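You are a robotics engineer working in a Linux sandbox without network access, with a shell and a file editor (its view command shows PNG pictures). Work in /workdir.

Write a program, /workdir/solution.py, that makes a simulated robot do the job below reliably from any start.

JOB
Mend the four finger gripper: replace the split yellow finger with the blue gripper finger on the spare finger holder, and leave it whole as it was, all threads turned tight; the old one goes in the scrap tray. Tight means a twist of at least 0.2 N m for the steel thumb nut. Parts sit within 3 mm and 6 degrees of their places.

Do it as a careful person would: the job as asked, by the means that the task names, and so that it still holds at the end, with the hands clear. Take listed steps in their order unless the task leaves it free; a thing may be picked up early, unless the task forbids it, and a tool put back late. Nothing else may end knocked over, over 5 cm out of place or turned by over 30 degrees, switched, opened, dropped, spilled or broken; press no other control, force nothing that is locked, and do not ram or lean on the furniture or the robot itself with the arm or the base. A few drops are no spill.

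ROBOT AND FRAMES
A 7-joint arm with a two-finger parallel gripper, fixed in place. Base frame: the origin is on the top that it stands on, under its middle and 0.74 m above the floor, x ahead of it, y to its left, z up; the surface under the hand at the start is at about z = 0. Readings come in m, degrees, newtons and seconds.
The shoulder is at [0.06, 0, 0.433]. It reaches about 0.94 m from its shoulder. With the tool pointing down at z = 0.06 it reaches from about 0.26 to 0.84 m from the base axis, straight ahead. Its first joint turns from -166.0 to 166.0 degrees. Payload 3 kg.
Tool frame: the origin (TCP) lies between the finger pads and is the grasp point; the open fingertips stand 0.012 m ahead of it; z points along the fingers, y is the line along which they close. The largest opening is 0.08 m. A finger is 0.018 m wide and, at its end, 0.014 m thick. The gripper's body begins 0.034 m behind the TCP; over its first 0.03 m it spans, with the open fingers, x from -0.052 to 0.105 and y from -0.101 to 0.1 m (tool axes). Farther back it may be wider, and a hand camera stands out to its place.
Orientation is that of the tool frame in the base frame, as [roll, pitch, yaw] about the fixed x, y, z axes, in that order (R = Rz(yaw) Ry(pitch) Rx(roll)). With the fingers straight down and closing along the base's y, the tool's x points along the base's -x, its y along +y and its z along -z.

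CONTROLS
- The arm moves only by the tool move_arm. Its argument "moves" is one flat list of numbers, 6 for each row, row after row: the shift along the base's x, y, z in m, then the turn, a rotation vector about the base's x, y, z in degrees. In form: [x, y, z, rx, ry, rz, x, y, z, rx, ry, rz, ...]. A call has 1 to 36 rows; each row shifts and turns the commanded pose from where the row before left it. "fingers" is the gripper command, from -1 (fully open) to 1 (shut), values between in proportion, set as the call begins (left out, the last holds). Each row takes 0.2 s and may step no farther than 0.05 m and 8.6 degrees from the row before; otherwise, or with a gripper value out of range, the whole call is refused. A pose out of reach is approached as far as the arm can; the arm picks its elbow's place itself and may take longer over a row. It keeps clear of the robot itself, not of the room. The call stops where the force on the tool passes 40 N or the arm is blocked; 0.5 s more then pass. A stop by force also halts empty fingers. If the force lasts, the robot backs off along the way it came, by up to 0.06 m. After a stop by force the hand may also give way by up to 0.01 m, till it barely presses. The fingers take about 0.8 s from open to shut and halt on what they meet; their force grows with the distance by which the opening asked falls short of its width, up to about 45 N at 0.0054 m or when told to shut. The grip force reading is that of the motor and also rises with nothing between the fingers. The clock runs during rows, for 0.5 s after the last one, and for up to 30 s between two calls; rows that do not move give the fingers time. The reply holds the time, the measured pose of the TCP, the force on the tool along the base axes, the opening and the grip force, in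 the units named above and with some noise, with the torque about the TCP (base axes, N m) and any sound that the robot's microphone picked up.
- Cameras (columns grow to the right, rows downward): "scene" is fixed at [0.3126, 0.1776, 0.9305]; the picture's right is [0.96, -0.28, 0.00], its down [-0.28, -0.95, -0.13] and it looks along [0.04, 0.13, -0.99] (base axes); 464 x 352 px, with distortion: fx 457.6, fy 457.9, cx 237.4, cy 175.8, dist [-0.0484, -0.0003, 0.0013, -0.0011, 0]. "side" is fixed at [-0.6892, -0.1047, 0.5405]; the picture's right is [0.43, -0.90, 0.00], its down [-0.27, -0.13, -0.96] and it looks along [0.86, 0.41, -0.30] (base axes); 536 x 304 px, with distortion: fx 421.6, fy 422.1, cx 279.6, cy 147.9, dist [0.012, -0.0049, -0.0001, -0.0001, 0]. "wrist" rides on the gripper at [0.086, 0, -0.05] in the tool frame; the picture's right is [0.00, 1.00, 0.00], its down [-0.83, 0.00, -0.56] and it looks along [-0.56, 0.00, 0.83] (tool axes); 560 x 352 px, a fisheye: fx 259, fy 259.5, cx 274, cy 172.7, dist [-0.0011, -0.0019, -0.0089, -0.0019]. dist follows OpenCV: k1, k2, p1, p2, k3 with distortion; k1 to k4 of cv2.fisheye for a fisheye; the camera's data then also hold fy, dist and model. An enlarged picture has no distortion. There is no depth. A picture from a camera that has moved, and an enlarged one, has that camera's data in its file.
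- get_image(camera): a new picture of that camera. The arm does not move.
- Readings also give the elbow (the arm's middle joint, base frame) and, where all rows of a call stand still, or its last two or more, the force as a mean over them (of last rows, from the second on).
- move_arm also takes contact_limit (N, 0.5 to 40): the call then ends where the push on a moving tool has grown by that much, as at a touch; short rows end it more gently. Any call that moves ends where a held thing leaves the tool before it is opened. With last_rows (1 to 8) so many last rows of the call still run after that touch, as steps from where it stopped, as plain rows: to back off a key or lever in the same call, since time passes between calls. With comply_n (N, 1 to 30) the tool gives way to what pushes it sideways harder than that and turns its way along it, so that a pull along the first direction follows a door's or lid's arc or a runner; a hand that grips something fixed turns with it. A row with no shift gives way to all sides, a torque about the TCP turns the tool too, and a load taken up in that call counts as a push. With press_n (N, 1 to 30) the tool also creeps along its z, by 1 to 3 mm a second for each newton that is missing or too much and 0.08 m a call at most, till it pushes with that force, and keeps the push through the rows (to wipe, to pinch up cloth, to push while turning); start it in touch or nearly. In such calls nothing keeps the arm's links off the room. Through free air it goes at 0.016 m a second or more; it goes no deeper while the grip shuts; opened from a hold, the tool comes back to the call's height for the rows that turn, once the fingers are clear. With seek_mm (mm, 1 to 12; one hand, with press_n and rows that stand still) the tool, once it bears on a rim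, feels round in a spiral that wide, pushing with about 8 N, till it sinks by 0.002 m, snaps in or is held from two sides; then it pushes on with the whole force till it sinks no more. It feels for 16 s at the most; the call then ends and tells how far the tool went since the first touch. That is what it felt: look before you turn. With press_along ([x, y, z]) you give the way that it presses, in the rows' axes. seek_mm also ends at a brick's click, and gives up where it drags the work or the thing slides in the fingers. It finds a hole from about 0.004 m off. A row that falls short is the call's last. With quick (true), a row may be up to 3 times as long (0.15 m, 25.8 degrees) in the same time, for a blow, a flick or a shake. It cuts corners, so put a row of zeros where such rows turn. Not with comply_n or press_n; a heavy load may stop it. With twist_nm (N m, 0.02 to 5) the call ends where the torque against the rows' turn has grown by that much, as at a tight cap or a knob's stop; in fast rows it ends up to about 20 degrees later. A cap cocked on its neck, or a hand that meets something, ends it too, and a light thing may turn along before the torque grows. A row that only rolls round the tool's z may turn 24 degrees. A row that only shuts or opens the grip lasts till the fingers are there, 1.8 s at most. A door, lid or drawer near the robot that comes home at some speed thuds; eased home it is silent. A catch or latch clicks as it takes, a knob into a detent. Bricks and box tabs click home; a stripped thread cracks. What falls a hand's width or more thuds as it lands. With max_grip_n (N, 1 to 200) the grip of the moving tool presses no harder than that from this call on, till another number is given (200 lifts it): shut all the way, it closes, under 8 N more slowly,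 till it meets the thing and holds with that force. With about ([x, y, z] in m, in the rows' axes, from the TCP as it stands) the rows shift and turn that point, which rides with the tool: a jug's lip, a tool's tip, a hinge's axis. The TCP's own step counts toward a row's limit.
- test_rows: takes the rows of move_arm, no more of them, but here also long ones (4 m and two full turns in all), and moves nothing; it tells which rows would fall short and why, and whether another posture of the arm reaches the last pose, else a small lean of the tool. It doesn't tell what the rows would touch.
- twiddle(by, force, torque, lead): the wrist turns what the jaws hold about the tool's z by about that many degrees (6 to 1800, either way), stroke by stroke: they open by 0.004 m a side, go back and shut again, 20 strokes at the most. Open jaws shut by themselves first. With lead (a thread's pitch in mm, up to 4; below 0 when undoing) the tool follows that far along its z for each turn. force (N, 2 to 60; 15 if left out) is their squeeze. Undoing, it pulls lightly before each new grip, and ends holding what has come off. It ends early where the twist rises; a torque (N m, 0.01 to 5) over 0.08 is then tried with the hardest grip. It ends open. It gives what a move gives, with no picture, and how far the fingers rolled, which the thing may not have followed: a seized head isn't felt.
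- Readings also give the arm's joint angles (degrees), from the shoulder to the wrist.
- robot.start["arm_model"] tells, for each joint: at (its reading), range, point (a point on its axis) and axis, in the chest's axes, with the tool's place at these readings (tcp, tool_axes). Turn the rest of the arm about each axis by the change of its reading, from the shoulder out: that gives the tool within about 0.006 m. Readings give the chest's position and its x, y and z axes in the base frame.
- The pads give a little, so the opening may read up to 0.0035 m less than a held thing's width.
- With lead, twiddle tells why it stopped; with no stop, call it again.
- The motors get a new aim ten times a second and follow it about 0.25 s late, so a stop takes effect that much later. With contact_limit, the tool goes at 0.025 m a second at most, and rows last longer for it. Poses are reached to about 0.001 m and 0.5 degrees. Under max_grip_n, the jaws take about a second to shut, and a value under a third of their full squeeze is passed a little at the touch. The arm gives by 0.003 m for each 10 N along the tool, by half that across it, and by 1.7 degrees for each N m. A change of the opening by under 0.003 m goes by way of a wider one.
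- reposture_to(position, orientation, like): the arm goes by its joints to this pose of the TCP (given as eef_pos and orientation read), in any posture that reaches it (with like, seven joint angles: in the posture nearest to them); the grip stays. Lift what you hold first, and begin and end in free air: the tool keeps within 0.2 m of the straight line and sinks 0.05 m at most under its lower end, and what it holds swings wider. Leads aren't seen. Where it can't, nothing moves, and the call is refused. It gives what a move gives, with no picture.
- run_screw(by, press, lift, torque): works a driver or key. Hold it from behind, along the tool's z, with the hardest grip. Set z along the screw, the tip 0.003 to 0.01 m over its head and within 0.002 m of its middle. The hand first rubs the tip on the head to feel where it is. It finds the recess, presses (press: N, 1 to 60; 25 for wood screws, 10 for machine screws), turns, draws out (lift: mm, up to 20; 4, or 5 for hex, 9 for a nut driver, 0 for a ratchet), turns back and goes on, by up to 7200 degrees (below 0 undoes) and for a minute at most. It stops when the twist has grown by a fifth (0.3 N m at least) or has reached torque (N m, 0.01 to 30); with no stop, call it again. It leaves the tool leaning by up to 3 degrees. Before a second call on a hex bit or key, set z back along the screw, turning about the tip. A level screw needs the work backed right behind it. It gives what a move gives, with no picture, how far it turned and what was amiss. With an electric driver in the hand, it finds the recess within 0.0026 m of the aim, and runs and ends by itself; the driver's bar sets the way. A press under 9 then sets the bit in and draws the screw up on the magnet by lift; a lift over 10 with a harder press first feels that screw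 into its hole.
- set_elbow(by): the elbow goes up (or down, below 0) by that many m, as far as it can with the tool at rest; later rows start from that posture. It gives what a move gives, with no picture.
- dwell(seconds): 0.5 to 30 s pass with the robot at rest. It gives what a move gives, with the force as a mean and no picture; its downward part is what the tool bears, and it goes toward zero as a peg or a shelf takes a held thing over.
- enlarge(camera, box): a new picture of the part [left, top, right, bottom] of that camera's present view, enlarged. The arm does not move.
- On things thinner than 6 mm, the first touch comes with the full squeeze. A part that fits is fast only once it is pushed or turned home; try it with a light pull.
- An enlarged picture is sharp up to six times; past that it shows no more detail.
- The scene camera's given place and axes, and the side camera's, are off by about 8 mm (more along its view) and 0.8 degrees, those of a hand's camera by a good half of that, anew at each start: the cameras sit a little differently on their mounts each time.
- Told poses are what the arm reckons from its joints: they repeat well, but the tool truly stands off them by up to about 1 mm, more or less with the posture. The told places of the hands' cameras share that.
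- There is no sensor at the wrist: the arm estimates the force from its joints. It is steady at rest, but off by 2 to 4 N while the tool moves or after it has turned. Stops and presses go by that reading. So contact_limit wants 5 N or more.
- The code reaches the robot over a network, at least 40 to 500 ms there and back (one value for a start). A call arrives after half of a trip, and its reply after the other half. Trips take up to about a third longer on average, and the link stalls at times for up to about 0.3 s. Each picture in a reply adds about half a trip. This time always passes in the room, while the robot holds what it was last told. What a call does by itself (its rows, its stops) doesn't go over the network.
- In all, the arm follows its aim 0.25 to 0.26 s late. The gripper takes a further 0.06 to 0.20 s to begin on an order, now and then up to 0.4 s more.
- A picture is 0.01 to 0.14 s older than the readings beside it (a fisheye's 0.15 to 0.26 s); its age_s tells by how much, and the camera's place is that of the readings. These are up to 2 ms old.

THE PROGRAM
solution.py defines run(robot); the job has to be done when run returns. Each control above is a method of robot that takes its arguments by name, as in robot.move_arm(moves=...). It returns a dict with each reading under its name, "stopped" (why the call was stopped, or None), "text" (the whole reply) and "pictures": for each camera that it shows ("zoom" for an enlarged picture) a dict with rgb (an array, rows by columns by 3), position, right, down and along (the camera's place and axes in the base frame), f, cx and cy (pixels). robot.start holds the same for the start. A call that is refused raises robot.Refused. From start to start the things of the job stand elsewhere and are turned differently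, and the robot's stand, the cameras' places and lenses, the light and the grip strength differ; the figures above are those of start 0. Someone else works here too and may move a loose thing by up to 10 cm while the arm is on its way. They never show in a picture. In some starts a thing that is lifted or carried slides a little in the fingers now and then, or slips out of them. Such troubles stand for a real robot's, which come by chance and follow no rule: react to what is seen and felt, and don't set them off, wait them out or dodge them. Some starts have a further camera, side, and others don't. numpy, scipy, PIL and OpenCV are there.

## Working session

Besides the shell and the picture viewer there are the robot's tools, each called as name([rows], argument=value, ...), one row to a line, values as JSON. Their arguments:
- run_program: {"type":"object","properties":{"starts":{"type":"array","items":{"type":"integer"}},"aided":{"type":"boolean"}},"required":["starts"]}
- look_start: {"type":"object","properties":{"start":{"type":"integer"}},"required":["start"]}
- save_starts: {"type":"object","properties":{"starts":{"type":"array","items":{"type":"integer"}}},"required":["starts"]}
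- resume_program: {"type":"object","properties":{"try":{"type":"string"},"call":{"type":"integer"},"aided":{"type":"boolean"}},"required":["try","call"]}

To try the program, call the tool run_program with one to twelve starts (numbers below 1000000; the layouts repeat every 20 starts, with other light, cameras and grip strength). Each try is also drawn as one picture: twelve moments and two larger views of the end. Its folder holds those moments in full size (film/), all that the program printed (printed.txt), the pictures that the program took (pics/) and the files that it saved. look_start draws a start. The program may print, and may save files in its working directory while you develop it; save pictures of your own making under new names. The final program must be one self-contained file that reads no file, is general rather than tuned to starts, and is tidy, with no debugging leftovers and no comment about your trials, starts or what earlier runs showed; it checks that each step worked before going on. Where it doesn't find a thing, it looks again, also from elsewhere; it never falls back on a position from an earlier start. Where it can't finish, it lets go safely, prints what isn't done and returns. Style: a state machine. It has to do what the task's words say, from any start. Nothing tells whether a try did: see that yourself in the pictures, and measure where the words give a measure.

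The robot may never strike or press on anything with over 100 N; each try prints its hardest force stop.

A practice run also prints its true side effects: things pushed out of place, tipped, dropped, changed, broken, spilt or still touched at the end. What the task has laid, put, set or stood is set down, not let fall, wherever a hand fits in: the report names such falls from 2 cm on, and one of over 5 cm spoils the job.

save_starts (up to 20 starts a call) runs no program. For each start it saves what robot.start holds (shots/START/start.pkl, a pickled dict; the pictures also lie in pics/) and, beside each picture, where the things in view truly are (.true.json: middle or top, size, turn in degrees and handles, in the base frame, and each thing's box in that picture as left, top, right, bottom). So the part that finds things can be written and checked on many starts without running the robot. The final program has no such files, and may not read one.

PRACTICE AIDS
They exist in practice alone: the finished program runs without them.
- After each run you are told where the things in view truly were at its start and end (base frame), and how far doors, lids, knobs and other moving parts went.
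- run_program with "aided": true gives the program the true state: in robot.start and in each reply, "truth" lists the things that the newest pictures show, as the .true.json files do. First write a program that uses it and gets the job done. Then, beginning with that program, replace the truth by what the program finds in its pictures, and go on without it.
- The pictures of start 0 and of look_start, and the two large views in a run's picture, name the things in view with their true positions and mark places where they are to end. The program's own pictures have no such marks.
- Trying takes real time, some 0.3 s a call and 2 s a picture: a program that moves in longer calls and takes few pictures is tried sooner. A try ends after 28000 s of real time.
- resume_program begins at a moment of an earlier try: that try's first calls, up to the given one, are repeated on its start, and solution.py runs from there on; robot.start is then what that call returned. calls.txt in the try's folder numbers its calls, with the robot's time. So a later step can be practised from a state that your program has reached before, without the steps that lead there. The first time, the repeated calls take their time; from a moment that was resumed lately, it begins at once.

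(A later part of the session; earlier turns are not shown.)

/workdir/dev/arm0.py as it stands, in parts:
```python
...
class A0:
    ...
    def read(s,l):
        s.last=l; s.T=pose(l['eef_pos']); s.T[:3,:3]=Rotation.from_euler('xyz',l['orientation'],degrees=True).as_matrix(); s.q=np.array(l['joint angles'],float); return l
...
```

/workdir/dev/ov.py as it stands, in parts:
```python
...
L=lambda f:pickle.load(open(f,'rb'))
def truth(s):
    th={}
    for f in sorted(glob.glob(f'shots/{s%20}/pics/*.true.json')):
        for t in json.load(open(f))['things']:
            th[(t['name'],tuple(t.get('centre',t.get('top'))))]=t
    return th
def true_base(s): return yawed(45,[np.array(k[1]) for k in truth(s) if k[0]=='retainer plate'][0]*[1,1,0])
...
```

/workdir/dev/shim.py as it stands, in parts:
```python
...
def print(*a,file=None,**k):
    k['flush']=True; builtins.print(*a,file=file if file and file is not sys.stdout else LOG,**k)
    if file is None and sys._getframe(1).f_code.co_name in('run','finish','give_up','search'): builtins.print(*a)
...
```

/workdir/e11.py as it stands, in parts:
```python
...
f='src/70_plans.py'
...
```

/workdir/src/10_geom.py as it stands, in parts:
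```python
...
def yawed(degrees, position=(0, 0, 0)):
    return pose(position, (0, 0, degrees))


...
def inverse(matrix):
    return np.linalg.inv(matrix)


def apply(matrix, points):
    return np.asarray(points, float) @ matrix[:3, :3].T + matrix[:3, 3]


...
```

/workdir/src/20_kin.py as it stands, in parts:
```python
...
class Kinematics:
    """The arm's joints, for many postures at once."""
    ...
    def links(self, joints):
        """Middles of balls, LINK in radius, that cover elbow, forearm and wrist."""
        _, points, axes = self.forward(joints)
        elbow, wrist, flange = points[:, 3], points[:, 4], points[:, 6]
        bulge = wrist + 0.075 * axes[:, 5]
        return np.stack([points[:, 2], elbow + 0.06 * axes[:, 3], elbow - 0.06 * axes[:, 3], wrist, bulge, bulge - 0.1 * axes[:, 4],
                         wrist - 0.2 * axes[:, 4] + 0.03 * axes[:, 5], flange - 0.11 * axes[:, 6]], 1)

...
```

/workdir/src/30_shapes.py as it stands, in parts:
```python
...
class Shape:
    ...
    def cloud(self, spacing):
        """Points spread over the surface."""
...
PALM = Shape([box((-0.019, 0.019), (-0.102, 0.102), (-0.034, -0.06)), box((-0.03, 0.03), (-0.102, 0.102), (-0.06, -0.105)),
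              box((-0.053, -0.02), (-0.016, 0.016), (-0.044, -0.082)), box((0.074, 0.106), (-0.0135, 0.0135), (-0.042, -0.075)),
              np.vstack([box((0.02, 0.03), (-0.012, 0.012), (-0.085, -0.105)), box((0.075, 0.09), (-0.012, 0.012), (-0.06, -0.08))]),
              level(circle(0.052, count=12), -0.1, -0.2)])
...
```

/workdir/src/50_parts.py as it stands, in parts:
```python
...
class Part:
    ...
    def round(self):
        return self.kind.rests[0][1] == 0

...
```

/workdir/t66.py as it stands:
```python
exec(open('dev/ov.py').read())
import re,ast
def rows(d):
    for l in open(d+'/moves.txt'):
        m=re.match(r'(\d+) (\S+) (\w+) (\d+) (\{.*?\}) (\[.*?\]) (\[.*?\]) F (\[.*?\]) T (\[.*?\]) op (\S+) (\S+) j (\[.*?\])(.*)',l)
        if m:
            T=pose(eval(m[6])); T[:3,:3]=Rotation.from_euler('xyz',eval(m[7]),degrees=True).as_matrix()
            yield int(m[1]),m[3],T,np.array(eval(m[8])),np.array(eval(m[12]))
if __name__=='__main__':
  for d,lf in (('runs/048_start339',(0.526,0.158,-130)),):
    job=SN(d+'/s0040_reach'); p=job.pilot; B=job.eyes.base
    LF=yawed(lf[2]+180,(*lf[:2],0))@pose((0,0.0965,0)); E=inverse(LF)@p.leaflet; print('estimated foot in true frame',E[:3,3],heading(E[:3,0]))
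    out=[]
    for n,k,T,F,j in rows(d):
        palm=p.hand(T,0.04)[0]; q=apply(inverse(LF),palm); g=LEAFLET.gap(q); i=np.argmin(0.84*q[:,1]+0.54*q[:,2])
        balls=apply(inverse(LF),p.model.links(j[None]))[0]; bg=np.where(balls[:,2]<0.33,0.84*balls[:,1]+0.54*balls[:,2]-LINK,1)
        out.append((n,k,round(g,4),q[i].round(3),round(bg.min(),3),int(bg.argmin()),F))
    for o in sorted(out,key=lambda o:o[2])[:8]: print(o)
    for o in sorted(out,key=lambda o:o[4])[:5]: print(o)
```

```bash
cd /workdir && cat > t84.py <<'E'
exec(open('t66.py').read().split("if __name__")[0]); A=inverse(yawed(45))
for n,k,T,F,j in rows('runs/049_start409'):
    if n in(595,693,782,875): print(n,apply(A@T,PALM.cloud(0.007))[:,1].min())
for s in range(20):
    th=truth(s); B=true_base(s); f=lambda nm:[apply(A,k[1])[:2].round(3) for k in th if k[0]==nm][:1]
    print(s,apply(A,B[:3,3])[:2].round(3),'holder',f('spare finger holder'),'leaflet',f('gripper leaflet'),'cartons',sorted(round(apply(A,k[1])[1],3) for k in th if k[0]=='stock carton')[:1])
import os
for d in sorted(glob.glob('runs/0*_start*')):
    if int(d[5:8])<47 or not os.path.exists(d+'/moves.txt'): continue
    s=int(d.split('start')[1]); k=Kinematics(L('shots/%d/start.pkl'%(s%20))); R=list(rows(d)); J=np.array([r[4] for r in R]); b=apply(A,k.links(J))[...,1]; i=b.min(1).argmin()
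    print(d[5:],'gv %.3f'%apply(A,true_base(s)[:3,3])[1],'min v %.3f'%b.min(),'ball',b[i].argmin(),R[i][0],R[i][1],J[i].round().astype(int))
E
python3 t84.py
```

```text
595 -0.36039709985725704
693 -0.35929519347968675
782 -0.35573923373205923
875 -0.36003454527849765
0 [0.39  0.015] holder [] leaflet [array([ 0.429, -0.228])] cartons []
1 [ 0.39  -0.085] holder [] leaflet [array([ 0.344, -0.337])] cartons []
2 [ 0.49  -0.086] holder [array([0.25 , 0.015])] leaflet [] cartons []
3 [ 0.39  -0.085] holder [] leaflet [array([ 0.417, -0.328])] cartons []
4 [ 0.39  -0.085] holder [] leaflet [array([ 0.372, -0.311])] cartons []
5 [0.441 0.015] holder [] leaflet [array([ 0.416, -0.208])] cartons []
6 [ 0.44  -0.035] holder [] leaflet [array([ 0.479, -0.277])] cartons [np.float64(-0.335)]
7 [ 0.44  -0.085] holder [array([0.2  , 0.015])] leaflet [array([ 0.455, -0.319])] cartons []
8 [ 0.49  -0.035] holder [array([0.25 , 0.065])] leaflet [] cartons []
9 [0.49  0.015] holder [] leaflet [array([ 0.492, -0.229])] cartons [np.float64(-0.285)]
10 [ 0.44  -0.035] holder [] leaflet [array([ 0.459, -0.279])] cartons [np.float64(-0.335)]
11 [ 0.39  -0.085] holder [] leaflet [array([ 0.369, -0.325])] cartons [np.float64(-0.385)]
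12 [ 0.39  -0.085] holder [] leaflet [array([ 0.405, -0.31 ])] cartons []
13 [ 0.44  -0.035] holder [array([0.199, 0.065])] leaflet [] cartons []
14 [ 0.39  -0.085] holder [] leaflet [array([ 0.355, -0.301])] cartons [np.float64(-0.385)]
15 [ 0.49  -0.035] holder [] leaflet [array([ 0.467, -0.271])] cartons []
16 [0.49  0.015] holder [array([0.25 , 0.115])] leaflet [] cartons []
17 [ 0.49  -0.035] holder [array([0.25 , 0.065])] leaflet [array([ 0.505, -0.27 ])] cartons []
18 [ 0.44  -0.035] holder [array([0.199, 0.065])] leaflet [] cartons []
19 [ 0.49  -0.035] holder [array([0.25 , 0.065])] leaflet [array([ 0.484, -0.26 ])] cartons []
047_start200 gv 0.015 min v -0.234 ball 3 58 reposture_to [  82  -20  -73  156 -119  -25  105]
047_start201 gv -0.085 min v -0.326 ball 3 427 reposture_to [   7    9  -43  160 -154  -14   90]
047_start202 gv -0.086 min v -0.266 ball 2 281 move_arm [ -20   32   44  149 -108   25  -67]
047_start203 gv -0.085 min v -0.339 ball 2 870 move_arm [ -54   47   60  165 -126   44  -70]
047_start205 gv 0.015 min v -0.221 ball 7 305 reposture_to [ 72   5 -44 134  54  55  31]
047_start206 gv -0.035 min v -0.257 ball 2 310 reposture_to [ 92 -38 -57 154 124 -27  66]
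047_start207 gv -0.085 min v -0.322 ball 7 333 reposture_to [ 99  -1 -95 149  81  76  26]
047_start209 gv 0.015 min v -0.202 ball 7 619 reposture_to [ 40 -21 -12 161  54  39  42]
047_start210 gv -0.035 min v -0.291 ball 7 816 move_arm [  24  -12  -23  161  -10   30 -158]
047_start212 gv -0.085 min v -0.329 ball 2 974 move_arm [ -51   43   59  164 -126   41  -67]
047_start218 gv -0.035 min v -0.239 ball 7 244 move_arm [ 48 -23 -31 147  -9  79  10]
047_start219 gv -0.035 min v -0.260 ball 4 452 reposture_to [  18    5   -1  148 -154  -24 -125]
048_start320 gv 0.015 min v -0.232 ball 2 870 reposture_to [   2   48   49  113  -58   31 -169]
048_start321 gv -0.085 min v -0.330 ball 2 755 move_arm [ -51   43   59  164 -125   41  -67]
048_start322 gv -0.086 min v -0.228 ball 7 308 move_arm [ 52  59 -22  98  59  43  35]
048_start326 gv -0.035 min v -0.306 ball 2 283 move_arm [ -33   41   60  158 -114   40  -61]
048_start327 gv -0.085 min v -0.340 ball 2 471 reposture_to [-63  55 103 162 -55  35  -3]
048_start328 gv -0.035 min v -0.178 ball 7 601 move_arm [ 60  38 -21 146  94  30  -7]
048_start334 gv -0.085 min v -0.328 ball 2 759 move_arm [ -50   43   59  164 -125   40  -68]
048_start335 gv -0.035 min v -0.232 ball 2 318 reposture_to [106 -29 -58 151 133 -11  56]
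048_start336 gv 0.015 min v -0.202 ball 2 701 move_arm [  17   41   18  147 -158   22  -37]
048_start337 gv -0.035 min v -0.185 ball 2 338 move_arm [  16   30   18  141 -142    8  -51]
048_start338 gv -0.035 min v -0.194 ball 2 324 move_arm [  13   28   16  149 -115    6  -83]
048_start339 gv -0.035 min v -0.280 ball 2 456 move_arm [ -59   37  105  145  -52   47 -148]
049_start400 gv 0.015 min v -0.225 ball 4 712 move_arm [-65  -1  91 152 159 -17  46]
049_start402 gv -0.086 min v -0.300 ball 7 538 move_arm [ 20  -7  -8 133   0  79   0]
049_start404 gv -0.085 min v -0.321 ball 2 288 move_arm [ -51   40   61  165 -123   38  -68]
049_start405 gv 0.015 min v -0.215 ball 7 1002 reposture_to [  59  -13  -34  147   28   56 -131]
049_start406 gv -0.035 min v -0.240 ball 2 280 move_arm [ -15   28   46  156 -114   26  -52]
049_start407 gv -0.085 min v -0.305 ball 7 484 move_arm [ 27 -13 -18 141  -3  76   3]
049_start409 gv 0.015 min v -0.241 ball 2 636 move_arm [115 -33 -55 148 -21  81  22]
049_start410 gv -0.035 min v -0.288 ball 4 1039 reposture_to [  49  -25  -48  155 -150  -26   14]
049_start412 gv -0.085 min v -0.304 ball 4 49 reposture_to [  63    9  -62  153 -159  -24   60]
049_start415 gv -0.035 min v -0.272 ball 7 458 dwell [ 125   33 -115  140   38   85    6]
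049_start417 gv -0.035 min v -0.308 ball 2 557 reposture_to [-92  59 109 159 153 -20  67]
049_start418 gv -0.035 min v -0.218 ball 2 325 reposture_to [ 89 -29 -51 156 -31  37 -80]
050_start420 gv 0.015 min v -0.232 ball 4 188 reposture_to [  72  -12  -49  146 -152  -27   39]
050_start421 gv -0.085 min v -0.346 ball 7 577 reposture_to [ 74 -37 -77 158  12  29  16]
050_start423 gv -0.085 min v -0.279 ball 7 57 reposture_to [ 125   30 -115  145   34   85  -25]
050_start425 gv 0.015 min v -0.213 ball 4 253 move_arm [  53   26  -26  140 -146  -20   27]
050_start426 gv -0.035 min v -0.338 ball 2 556 move_arm [ -60   52   95  165  113  -22 -187]
050_start428 gv -0.035 min v -0.207 ball 2 93 move_arm [  13   51   36   98  -38   60 -172]
050_start431 gv -0.085 min v -0.200 ball 2 144 move_arm [110 -22 -60 138 -15  80  15]
050_start433 gv -0.035 min v -0.157 ball 2 31 move_arm [  29   56   21   71  -21   56 -161]
050_start434 gv -0.085 min v -0.319 ball 7 695 reposture_to [ 89  24 -78 128  71  76  35]
050_start436 gv 0.015 min v -0.227 ball 2 256 move_arm [113 -26 -66 166 120   0  14]
050_start437 gv -0.035 min v -0.269 ball 2 375 dwell [  -8   53   57  121  -66   47 -164]
050_start439 gv -0.035 min v -0.327 ball 2 58 move_arm [ 101  -52  -91  162  -78   54 -104]
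```

```bash
cd /workdir && grep -v "fit \|swing" runs/050_start426/log.txt | cut -c1-190 | sed -n 6,80p; grep -E "^(37[6-9]|38[0-9]|44[5-9]|54[3-9]|55[0-3]) " runs/050_start426/moves.txt | sed 's/{.position[^}]*}//' | cut -c1-215
```

```text
[34 t79 cpu7] search  
   recognise spare blue finger [37, 61] [145.  299.9  49. ] 1.78 [143.3 300.6   0.7] yaw -67.3 tilt 0.4
   TRUE [0.143, 0.3, 0.049] uv [-127.3  145.9   50. ] yaw -67.0 tilt 0 found
[61 t120 cpu13] reach spare blue finger 
[92 t169 cpu23] lift spare blue finger 
DROP spare blue finger at [-81.1 -10.2 122.1] call 96
carry: let go by the fixture
[97 t180 cpu23] recover spare blue finger 
[99 t183 cpu23] search  
   recognise spare blue finger [105, 108] [331.1 212.9  10. ] 1.55 [373.6 215.2  13.1] yaw -3.0 tilt 93.5
   TRUE [0.325, 0.213, 0.009] uv [-59.7 -44.2  10. ] yaw 4.0 tilt 96 found
[108 t200 cpu24] reach spare blue finger 
[108 t200 cpu25] drag spare blue finger 
   touch 128 at [326.  213.2  32.9] for 28.2 drag
   DRAGGED spare blue finger [-59.5 -43.6  11.1] -> [-127.   -24.7   10.5] tool yaw -120 lean -35
[130 t253 cpu39] recover spare blue finger 
   touch 133 at [266.4 179.2 201.1] for 210.0 recover
[133 t264 cpu39] search  
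   recognise spare blue finger [153, 156] [340.4 211.8  11.4] 1.50 [370.  213.3  13.2] yaw -3.2 tilt 93.9
   TRUE [0.322, 0.211, 0.009] uv [-63.2 -43.5  10. ] yaw 3.0 tilt 96 found
[156 t296 cpu41] reach spare blue finger 
[156 t296 cpu41] drag spare blue finger 
   touch 164 at [322.5 212.3  32.4] for 28.0 drag
   DRAGGED spare blue finger [-63.3 -42.3  10.9] -> [-133.3  -43.5   10.7] tool yaw 90 lean 35
[166 t336 cpu50] recover spare blue finger 
[169 t347 cpu50] search  
   recognise spare blue finger [175, 178] [285.  202.3  49. ] 1.60 [367.  210.9  13.1] yaw 6.7 tilt 92.9
   TRUE [0.319, 0.208, 0.009] uv [-67.5 -43.5  10. ] yaw 3.0 tilt 96 found
[178 t368 cpu52] reach spare blue finger 
[178 t368 cpu52] drag spare blue finger 
   touch 185 at [338.6 212.9  34.1] for 29.1 drag
   DRAGGED spare blue finger [-68.  -42.8  11.6] -> [-138.2  -42.7   12. ] tool yaw -90 lean -20
[187 t404 cpu63] recover spare blue finger 
[190 t414 cpu63] search  
   recognise spare blue finger [196, 199] [283.9 200.8  49. ] 1.53 [364.8 209.5  13.1] yaw 6.3 tilt 92.1
   TRUE [0.317, 0.206, 0.009] uv [-70.3 -43.5  10. ] yaw 3.0 tilt 96 found
[199 t437 cpu65] reach spare blue finger 
[199 t437 cpu65] drag spare blue finger 
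   touch 225 at [316.  206.4  32.5] for 29.3 drag
   DRAGGED spare blue finger [-70.7 -42.4  12.3] -> [-131.6   -7.    12.2] tool yaw 60 lean 35
[227 t502 cpu83] recover spare blue finger 
[230 t513 cpu83] search  
   recognise spare blue finger [247, 265] [316.7 206.8  10. ] 1.49 [361.2 210.8  13.7] yaw 172.5 tilt 93.5
   TRUE [0.313, 0.206, 0.009] uv [-73.1 -40.7  10. ] yaw 3.0 tilt 96 found
[265 t560 cpu92] reach spare blue finger 
[265 t560 cpu92] drag spare blue finger 
   touch 285 at [316.9 209.2  33. ] for 29.1 drag
   DRAGGED spare blue finger [-72.3 -38.9  11.7] -> [-120.5  -25.9   11.7] tool yaw -120 lean -35
[287 t610 cpu100] recover spare blue finger 
[290 t620 cpu100] search  
   recognise spare blue finger [296, 314] [312.6 205.8  10. ] 1.52 [358.9 208.2  12.6] yaw -2.1 tilt 94.3
   TRUE [0.31, 0.205, 0.009] uv [-76.  -39.3  10. ] yaw 3.0 tilt 96 found
[314 t655 cpu103] reach spare blue finger 
[314 t655 cpu103] drag spare blue finger 
   touch 335 at [312.7 205.1  32.9] for 27.2 drag
   DRAGGED spare blue finger [-75.4 -38.9   9.9] -> [-123.7  -25.4    9.8] tool yaw -135 lean -35
[337 t705 cpu115] recover spare blue finger 
[340 t715 cpu115] search  
   recognise spare blue finger [360, 363] [331.8 206.2  10. ] 1.48 [355.4 209.7  13.7] yaw 177.3 tilt 93.7
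   TRUE [0.307, 0.204, 0.009] uv [-78.8 -37.9  10. ] yaw 4.0 tilt 96 found
[363 t747 cpu121] reach spare blue finger 
[363 t747 cpu121] drag spare blue finger 
drag: stopped in row 4: the force on the tool passed its limit at 40 N (the readings are from after the stop); the commanded pose is now the measured one
[382 t790 cpu134] recover spare blue finger 
recover: stopped in row 1: the arm was blocked (forearm on something outside); the commanded pose is now the measured one
[384 t794 cpu134] recover spare blue finger 
[386 t802 cpu134] search  
   recognise spare blue finger [402, 421] [309.3 205.2  11.4] 1.53 [355.9 208.5  12.4] yaw -2.4 tilt 94.6
   TRUE [0.307, 0.204, 0.009] uv [-78.8 -37.9  10. ] yaw 4.0 tilt 96 found
[421 t849 cpu139] reach spare blue finger 
[421 t849 cpu139] drag spare blue finger 
   touch 444 at [310.4 201.4  32.5] for 26.3 drag
   DRAGGED spare blue finger [-77.6 -36.8   9.4] -> [-121.3  -11.7    9.6] tool yaw 45 lean 50
[446 t902 cpu152] recover spare blue finger 
recover: stopped in row 1: the arm was blocked (forearm on something outside); the commanded pose is now the measured one
376 781.9 reposture_to 0  [0.2959, 0.308, 0.3507] [131.9, -28.7, 159.6] F [2.3, 0.2, 1.5] T [-0.3, 0.36, -0.15] op 0.0288 0.2 j [26.1, -29.0, 17.3, 167.0, 95.0, 45.6, 0.6]  
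377 783.1 reposture_to 0  [0.3042, 0.2686, 0.2761] [142.8, -40.4, 141.9] F [3.4, 2.3, 2.6] T [-0.38, 0.43, -0.12] op 0.0288 0.1 j [19.6, -16.6, 16.9, 168.1, 100.6, 46.3, 0.9]  
378 784.3 reposture_to 0  [0.2927, 0.228, 0.2095] [159.1, -48.2, 118.2] F [4.2, 1.3, 3.4] T [-0.39, 0.51, -0.08] op 0.0288 0.1 j [16.1, -4.1, 13.7, 169.2, 106.5, 46.6, 0.8]  
379 785.6 reposture_to 0  [0.2622, 0.1906, 0.1533] [179.8, -50.3, 89.9] F [4.5, 0.7, 4.6] T [-0.49, 0.54, -0.16] op 0.0288 0.1 j [7.2, 8.2, 15.8, 170.4, 112.6, 47.6, 0.7]  
380 786.9 move_arm 3 {} [0.2625, 0.1901, 0.1335] [-179.9, -49.7, 90.3] F [4.1, 0.0, 4.4] T [-0.38, 0.48, -0.22] op 0.0288 0.0 j [7.1, 14.2, 14.8, 167.8, 113.6, 47.0, -3.7]  
381 788.6 move_arm 1 {'fingers': 1.0} [0.2624, 0.1902, 0.1334] [-179.9, -49.7, 90.3] F [4.4, 0.0, 3.8] T [-0.35, 0.49, -0.2] op 0.0 7.3 j [7.1, 14.2, 14.8, 167.8, 113.6, 47.0, -3.7]  
382 790.1 move_arm 4 {} [0.2624, 0.1902, 0.0806] [-179.9, -50.1, 90.1] F [3.5, -0.9, 4.2] T [-0.29, 0.45, -0.15] op 0.0 0.1 j [7.1, 29.2, 11.6, 161.0, 117.2, 48.5, -14.6] stopped in row 4: the force on the tool pass
383 791.4 move_arm 1 {'fingers': 0.275} [0.2627, 0.1905, 0.0808] [-179.9, -50.0, 90.0] F [3.7, -1.6, 4.0] T [-0.26, 0.47, -0.15] op 0.0288 0.1 j [7.2, 29.1, 11.7, 161.0, 117.2, 48.5, -14.5]  
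384 794.2 move_arm 33 {'contact_limit': 12} [0.2608, 0.1903, 0.0814] [179.5, -49.9, 91.1] F [0.3, 1.1, 0.8] T [-0.09, 0.04, 0.03] op 0.0288 0.0 j [-35.6, 44.4, 43.4, 157.6, 117.0, 23.9, -31.5] stopped in row 1: the 
385 795.1 move_arm 1 {'fingers': 0.275} [0.2609, 0.1904, 0.0812] [179.6, -49.9, 90.9] F [-0.1, 0.0, -0.2] T [0.01, 0.08, -0.01] op 0.0288 0.0 j [-36.2, 44.8, 43.7, 157.4, 117.1, 23.4, -31.8]  
386 802.4 move_arm 33 {'contact_limit': 12} [0.2613, 0.1905, 0.209] [179.5, -49.9, 90.9] F [-0.8, 0.9, 0.6] T [-0.18, -0.07, -0.03] op 0.0288 0.0 j [-81.4, 42.1, 97.7, 173.7, 98.6, 6.7, 4.8]  
387 804.8 move_arm 2 {} [0.2613, 0.1907, 0.2091] [179.6, -49.9, 90.9] F [-1.6, 0.7, 0.6] T [-0.13, -0.14, -0.11] op 0.0288 0.1 j [-81.4, 42.0, 97.7, 173.7, 98.6, 6.7, 4.8]  
388 805.8 reposture_to 0  [0.3042, 0.2298, 0.2628] [175.7, -64.1, 89.1] F [-2.8, -0.9, 0.3] T [0.04, -0.2, -0.25] op 0.0288 0.2 j [-85.0, 47.6, 100.5, 170.1, 101.4, 14.2, 4.3]  
389 806.9 reposture_to 0  [0.3506, 0.2525, 0.3299] [165.4, -78.5, 94.1] F [-1.3, -0.5, 1.3] T [-0.2, -0.08, -0.15] op 0.0288 0.0 j [-88.3, 52.9, 102.9, 166.4, 103.3, 22.1, 4.6]  
445 900.1 move_arm 12 {'contact_limit': 25} [0.2617, 0.1883, 0.0317] [179.8, -49.8, 90.1] F [1.5, -1.7, -2.3] T [0.23, -0.09, 0.15] op 0.0 7.0 j [1.4, 42.0, 13.6, 154.1, 118.8, 46.6, -23.7]  
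446 902.4 move_arm 8 {'contact_limit': 12} [0.2617, 0.1892, 0.0619] [179.8, -49.8, 90.1] F [0.5, 0.8, 1.5] T [-0.22, 0.16, -0.08] op 0.0 6.9 j [0.7, 34.9, 15.7, 158.3, 118.0, 45.8, -19.8]  
447 903.5 move_arm 1 {'fingers': 0.275} [0.2616, 0.1891, 0.0617] [179.8, -49.8, 90.1] F [0.2, 0.4, 1.5] T [-0.19, 0.16, -0.08] op 0.0288 0.0 j [0.7, 34.9, 15.7, 158.3, 118.0, 45.8, -19.8]  
448 908.5 move_arm 36 {'contact_limit': 12} [0.2545, 0.1884, 0.0632] [179.2, -49.8, 90.8] F [0.0, 0.6, 0.4] T [-0.11, 0.01, -0.01] op 0.0288 0.0 j [-27.7, 44.5, 35.8, 156.7, 118.4, 29.4, -32.7] stopped in row 1: the
449 909.4 move_arm 1 {'fingers': 0.275} [0.2545, 0.1884, 0.0632] [179.2, -49.7, 90.8] F [0.4, 0.0, 0.8] T [-0.11, 0.01, 0.0] op 0.0288 0.1 j [-27.7, 44.5, 35.8, 156.7, 118.3, 29.3, -32.7]  
543 1102.0 move_arm 1 {'fingers': 0.275} [0.2572, 0.1909, 0.0615] [179.9, 35.0, -75.2] F [0.2, 1.5, 0.6] T [-0.23, 0.08, 0.04] op 0.0288 0.0 j [37.4, 28.6, -3.1, 157.3, 116.0, 38.6, -187.8]  
544 1104.2 move_arm 36 {'contact_limit': 12} [0.2571, 0.1909, 0.0694] [179.4, 34.8, -75.6] F [0.8, -3.1, -0.9] T [0.04, 0.13, 0.01] op 0.0288 0.2 j [15.1, 28.1, 16.0, 157.0, 114.6, 29.2, -191.4] stopped in row 4: th
545 1106.0 move_arm 36 {'contact_limit': 12} [0.2571, 0.191, 0.0698] [179.4, 34.8, -75.7] F [1.0, -2.2, -4.0] T [0.05, 0.08, 0.0] op 0.0288 0.5 j [15.2, 28.0, 16.0, 157.1, 114.6, 29.1, -191.2] stopped in row 5: the 
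546 1107.6 move_arm 4 {} [0.2567, 0.1893, 0.0725] [178.1, 34.1, -76.8] F [-1.7, -2.6, -1.8] T [0.11, -0.09, -0.1] op 0.0288 0.1 j [15.3, 27.3, 16.4, 157.4, 113.3, 28.2, -188.5] stopped in row 2: the force on the too
547 1108.5 move_arm 1 {'fingers': 0.275} [0.2566, 0.1893, 0.0726] [178.1, 34.1, -76.8] F [-0.9, -1.6, -4.2] T [0.11, -0.01, -0.08] op 0.0288 0.4 j [15.3, 27.3, 16.4, 157.4, 113.3, 28.3, -188.6]  
548 1109.7 move_arm 35 {'contact_limit': 12} [0.2562, 0.1887, 0.0735] [177.7, 33.9, -77.2] F [0.9, 2.0, -3.8] T [-0.24, 0.06, 0.06] op 0.0288 0.0 j [15.3, 27.0, 16.5, 157.5, 112.9, 28.0, -187.7] stopped in row 3: th
549 1111.2 move_arm 4 {} [0.2562, 0.1867, 0.086] [177.1, 34.0, -78.3] F [2.0, -1.6, 7.1] T [0.18, -0.14, -0.01] op 0.0288 0.0 j [14.6, 23.8, 17.4, 159.5, 110.9, 28.1, -184.0] stopped in row 2: the force on the tool 
550 1112.1 move_arm 1 {'fingers': 0.275} [0.2575, 0.1869, 0.086] [177.6, 34.2, -78.0] F [-1.0, 2.5, 2.6] T [-0.4, -0.25, -0.07] op 0.0288 0.0 j [14.6, 23.8, 17.2, 159.4, 111.2, 28.4, -184.6] stopped in row 1: the fo
551 1113.0 move_arm 1 {'fingers': 0.275} [0.2575, 0.1868, 0.0861] [177.5, 34.1, -78.1] F [-1.4, 3.4, 2.6] T [-0.44, -0.3, -0.06] op 0.0288 0.0 j [14.6, 23.8, 17.2, 159.4, 111.0, 28.3, -184.3]  
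552 1119.6 move_arm 31 {'contact_limit': 12} [0.2492, 0.1955, 0.1623] [177.6, 33.9, -77.7] F [1.2, -1.9, -2.1] T [0.31, 0.14, 0.01] op 0.0288 0.1 j [-51.0, 42.6, 80.5, 163.2, 108.0, -8.7, -187.4] stopped in row 21: 
553 1120.5 move_arm 1 {'fingers': 0.275} [0.2493, 0.1955, 0.1623] [177.6, 33.9, -77.7] F [1.1, -1.4, -2.3] T [0.28, 0.14, 0.03] op 0.0288 0.1 j [-51.0, 42.8, 80.5, 163.2, 108.0, -8.8, -187.5]  
```

```bash
cd /workdir; ls; wc -l src/*.py; cat build.py
```

```text
build.py
d1.txt
d2.txt
dall.txt
dev
drift.npy
dry.py
dryall.sh
e1.py
e10.py
e11.py
e2.py
e3.py
e4.py
e5.py
e6.py
e7.py
e8.py
e9.py
mont.py
o1.txt
o2.txt
pics
runs
shots
solution.py
src
src_0440
src_0930
src_1200
start0
t1.py
t10.py
t11.py
t12.py
t13.py
t14.py
t15.py
t16.py
t17.py
t18.py
t19.py
t2.py
t20.py
t21.py
t22.py
t23.py
t24.py
t25.py
t26.py
t27.py
t28.py
t29.py
t3.py
t30.py
t31.py
t4.py
t40.py
t41.py
t42.py
t43.py
t44.py
t45.py
t46.py
t47.py
t48.py
t49.py
t5.py
t50.py
t51.py
t52.py
t53.py
t54.py
t55.py
t56.py
t57.py
t58.py
t59.py
t6.py
t60.py
t61.py
t62.py
t63.py
t64.py
t65.py
t66.py
t67.py
t68.py
t69.py
t7.py
t70.py
t71.py
t72.py
t73.py
t74.py
t75.py
t76.py
t77.py
t78.py
t79.py
t8.py
t80.py
t81.py
t82.py
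t83.py
t84.py
t9.py
tr.py
v
   135 src/10_geom.py
    76 src/20_kin.py
   162 src/30_shapes.py
   232 src/40_vision.py
   168 src/45_finding.py
    67 src/50_parts.py
   107 src/55_arm.py
   212 src/60_pilot.py
   233 src/65_eyes.py
   190 src/70_plans.py
   429 src/80_job.py
  2011 total
"""build.py [final] | [extra=file] [snap=path] [code=...]"""
import sys,glob,base64,os
s=''.join(open(f).read() for f in sorted(glob.glob('src/*.py')))
a=dict(x.split('=',1) if '=' in x else (x,1) for x in sys.argv[1:])
if 'final' not in a:
    s+=open('dev/shim.py').read()
    if 'snap' in a:
        f=glob.glob(a['snap']+'*.snap'); f.sort(key=os.path.getmtime); f=f[-1]; n,st=os.path.basename(f)[1:-5].split('_',1)
        s+='SNAP=%r; SNAP_N=%d; SNAP_STATE=%r\n'%(base64.b64encode(open(f,'rb').read()).decode(),int(n),st); print(f,int(n),st)
    if 'extra' in a: s+=open(a['extra']).read()
    if 'code' in a: s+=a['code']+'\n'
open('solution.py','w').write(s); compile(s,'solution.py','exec')
```

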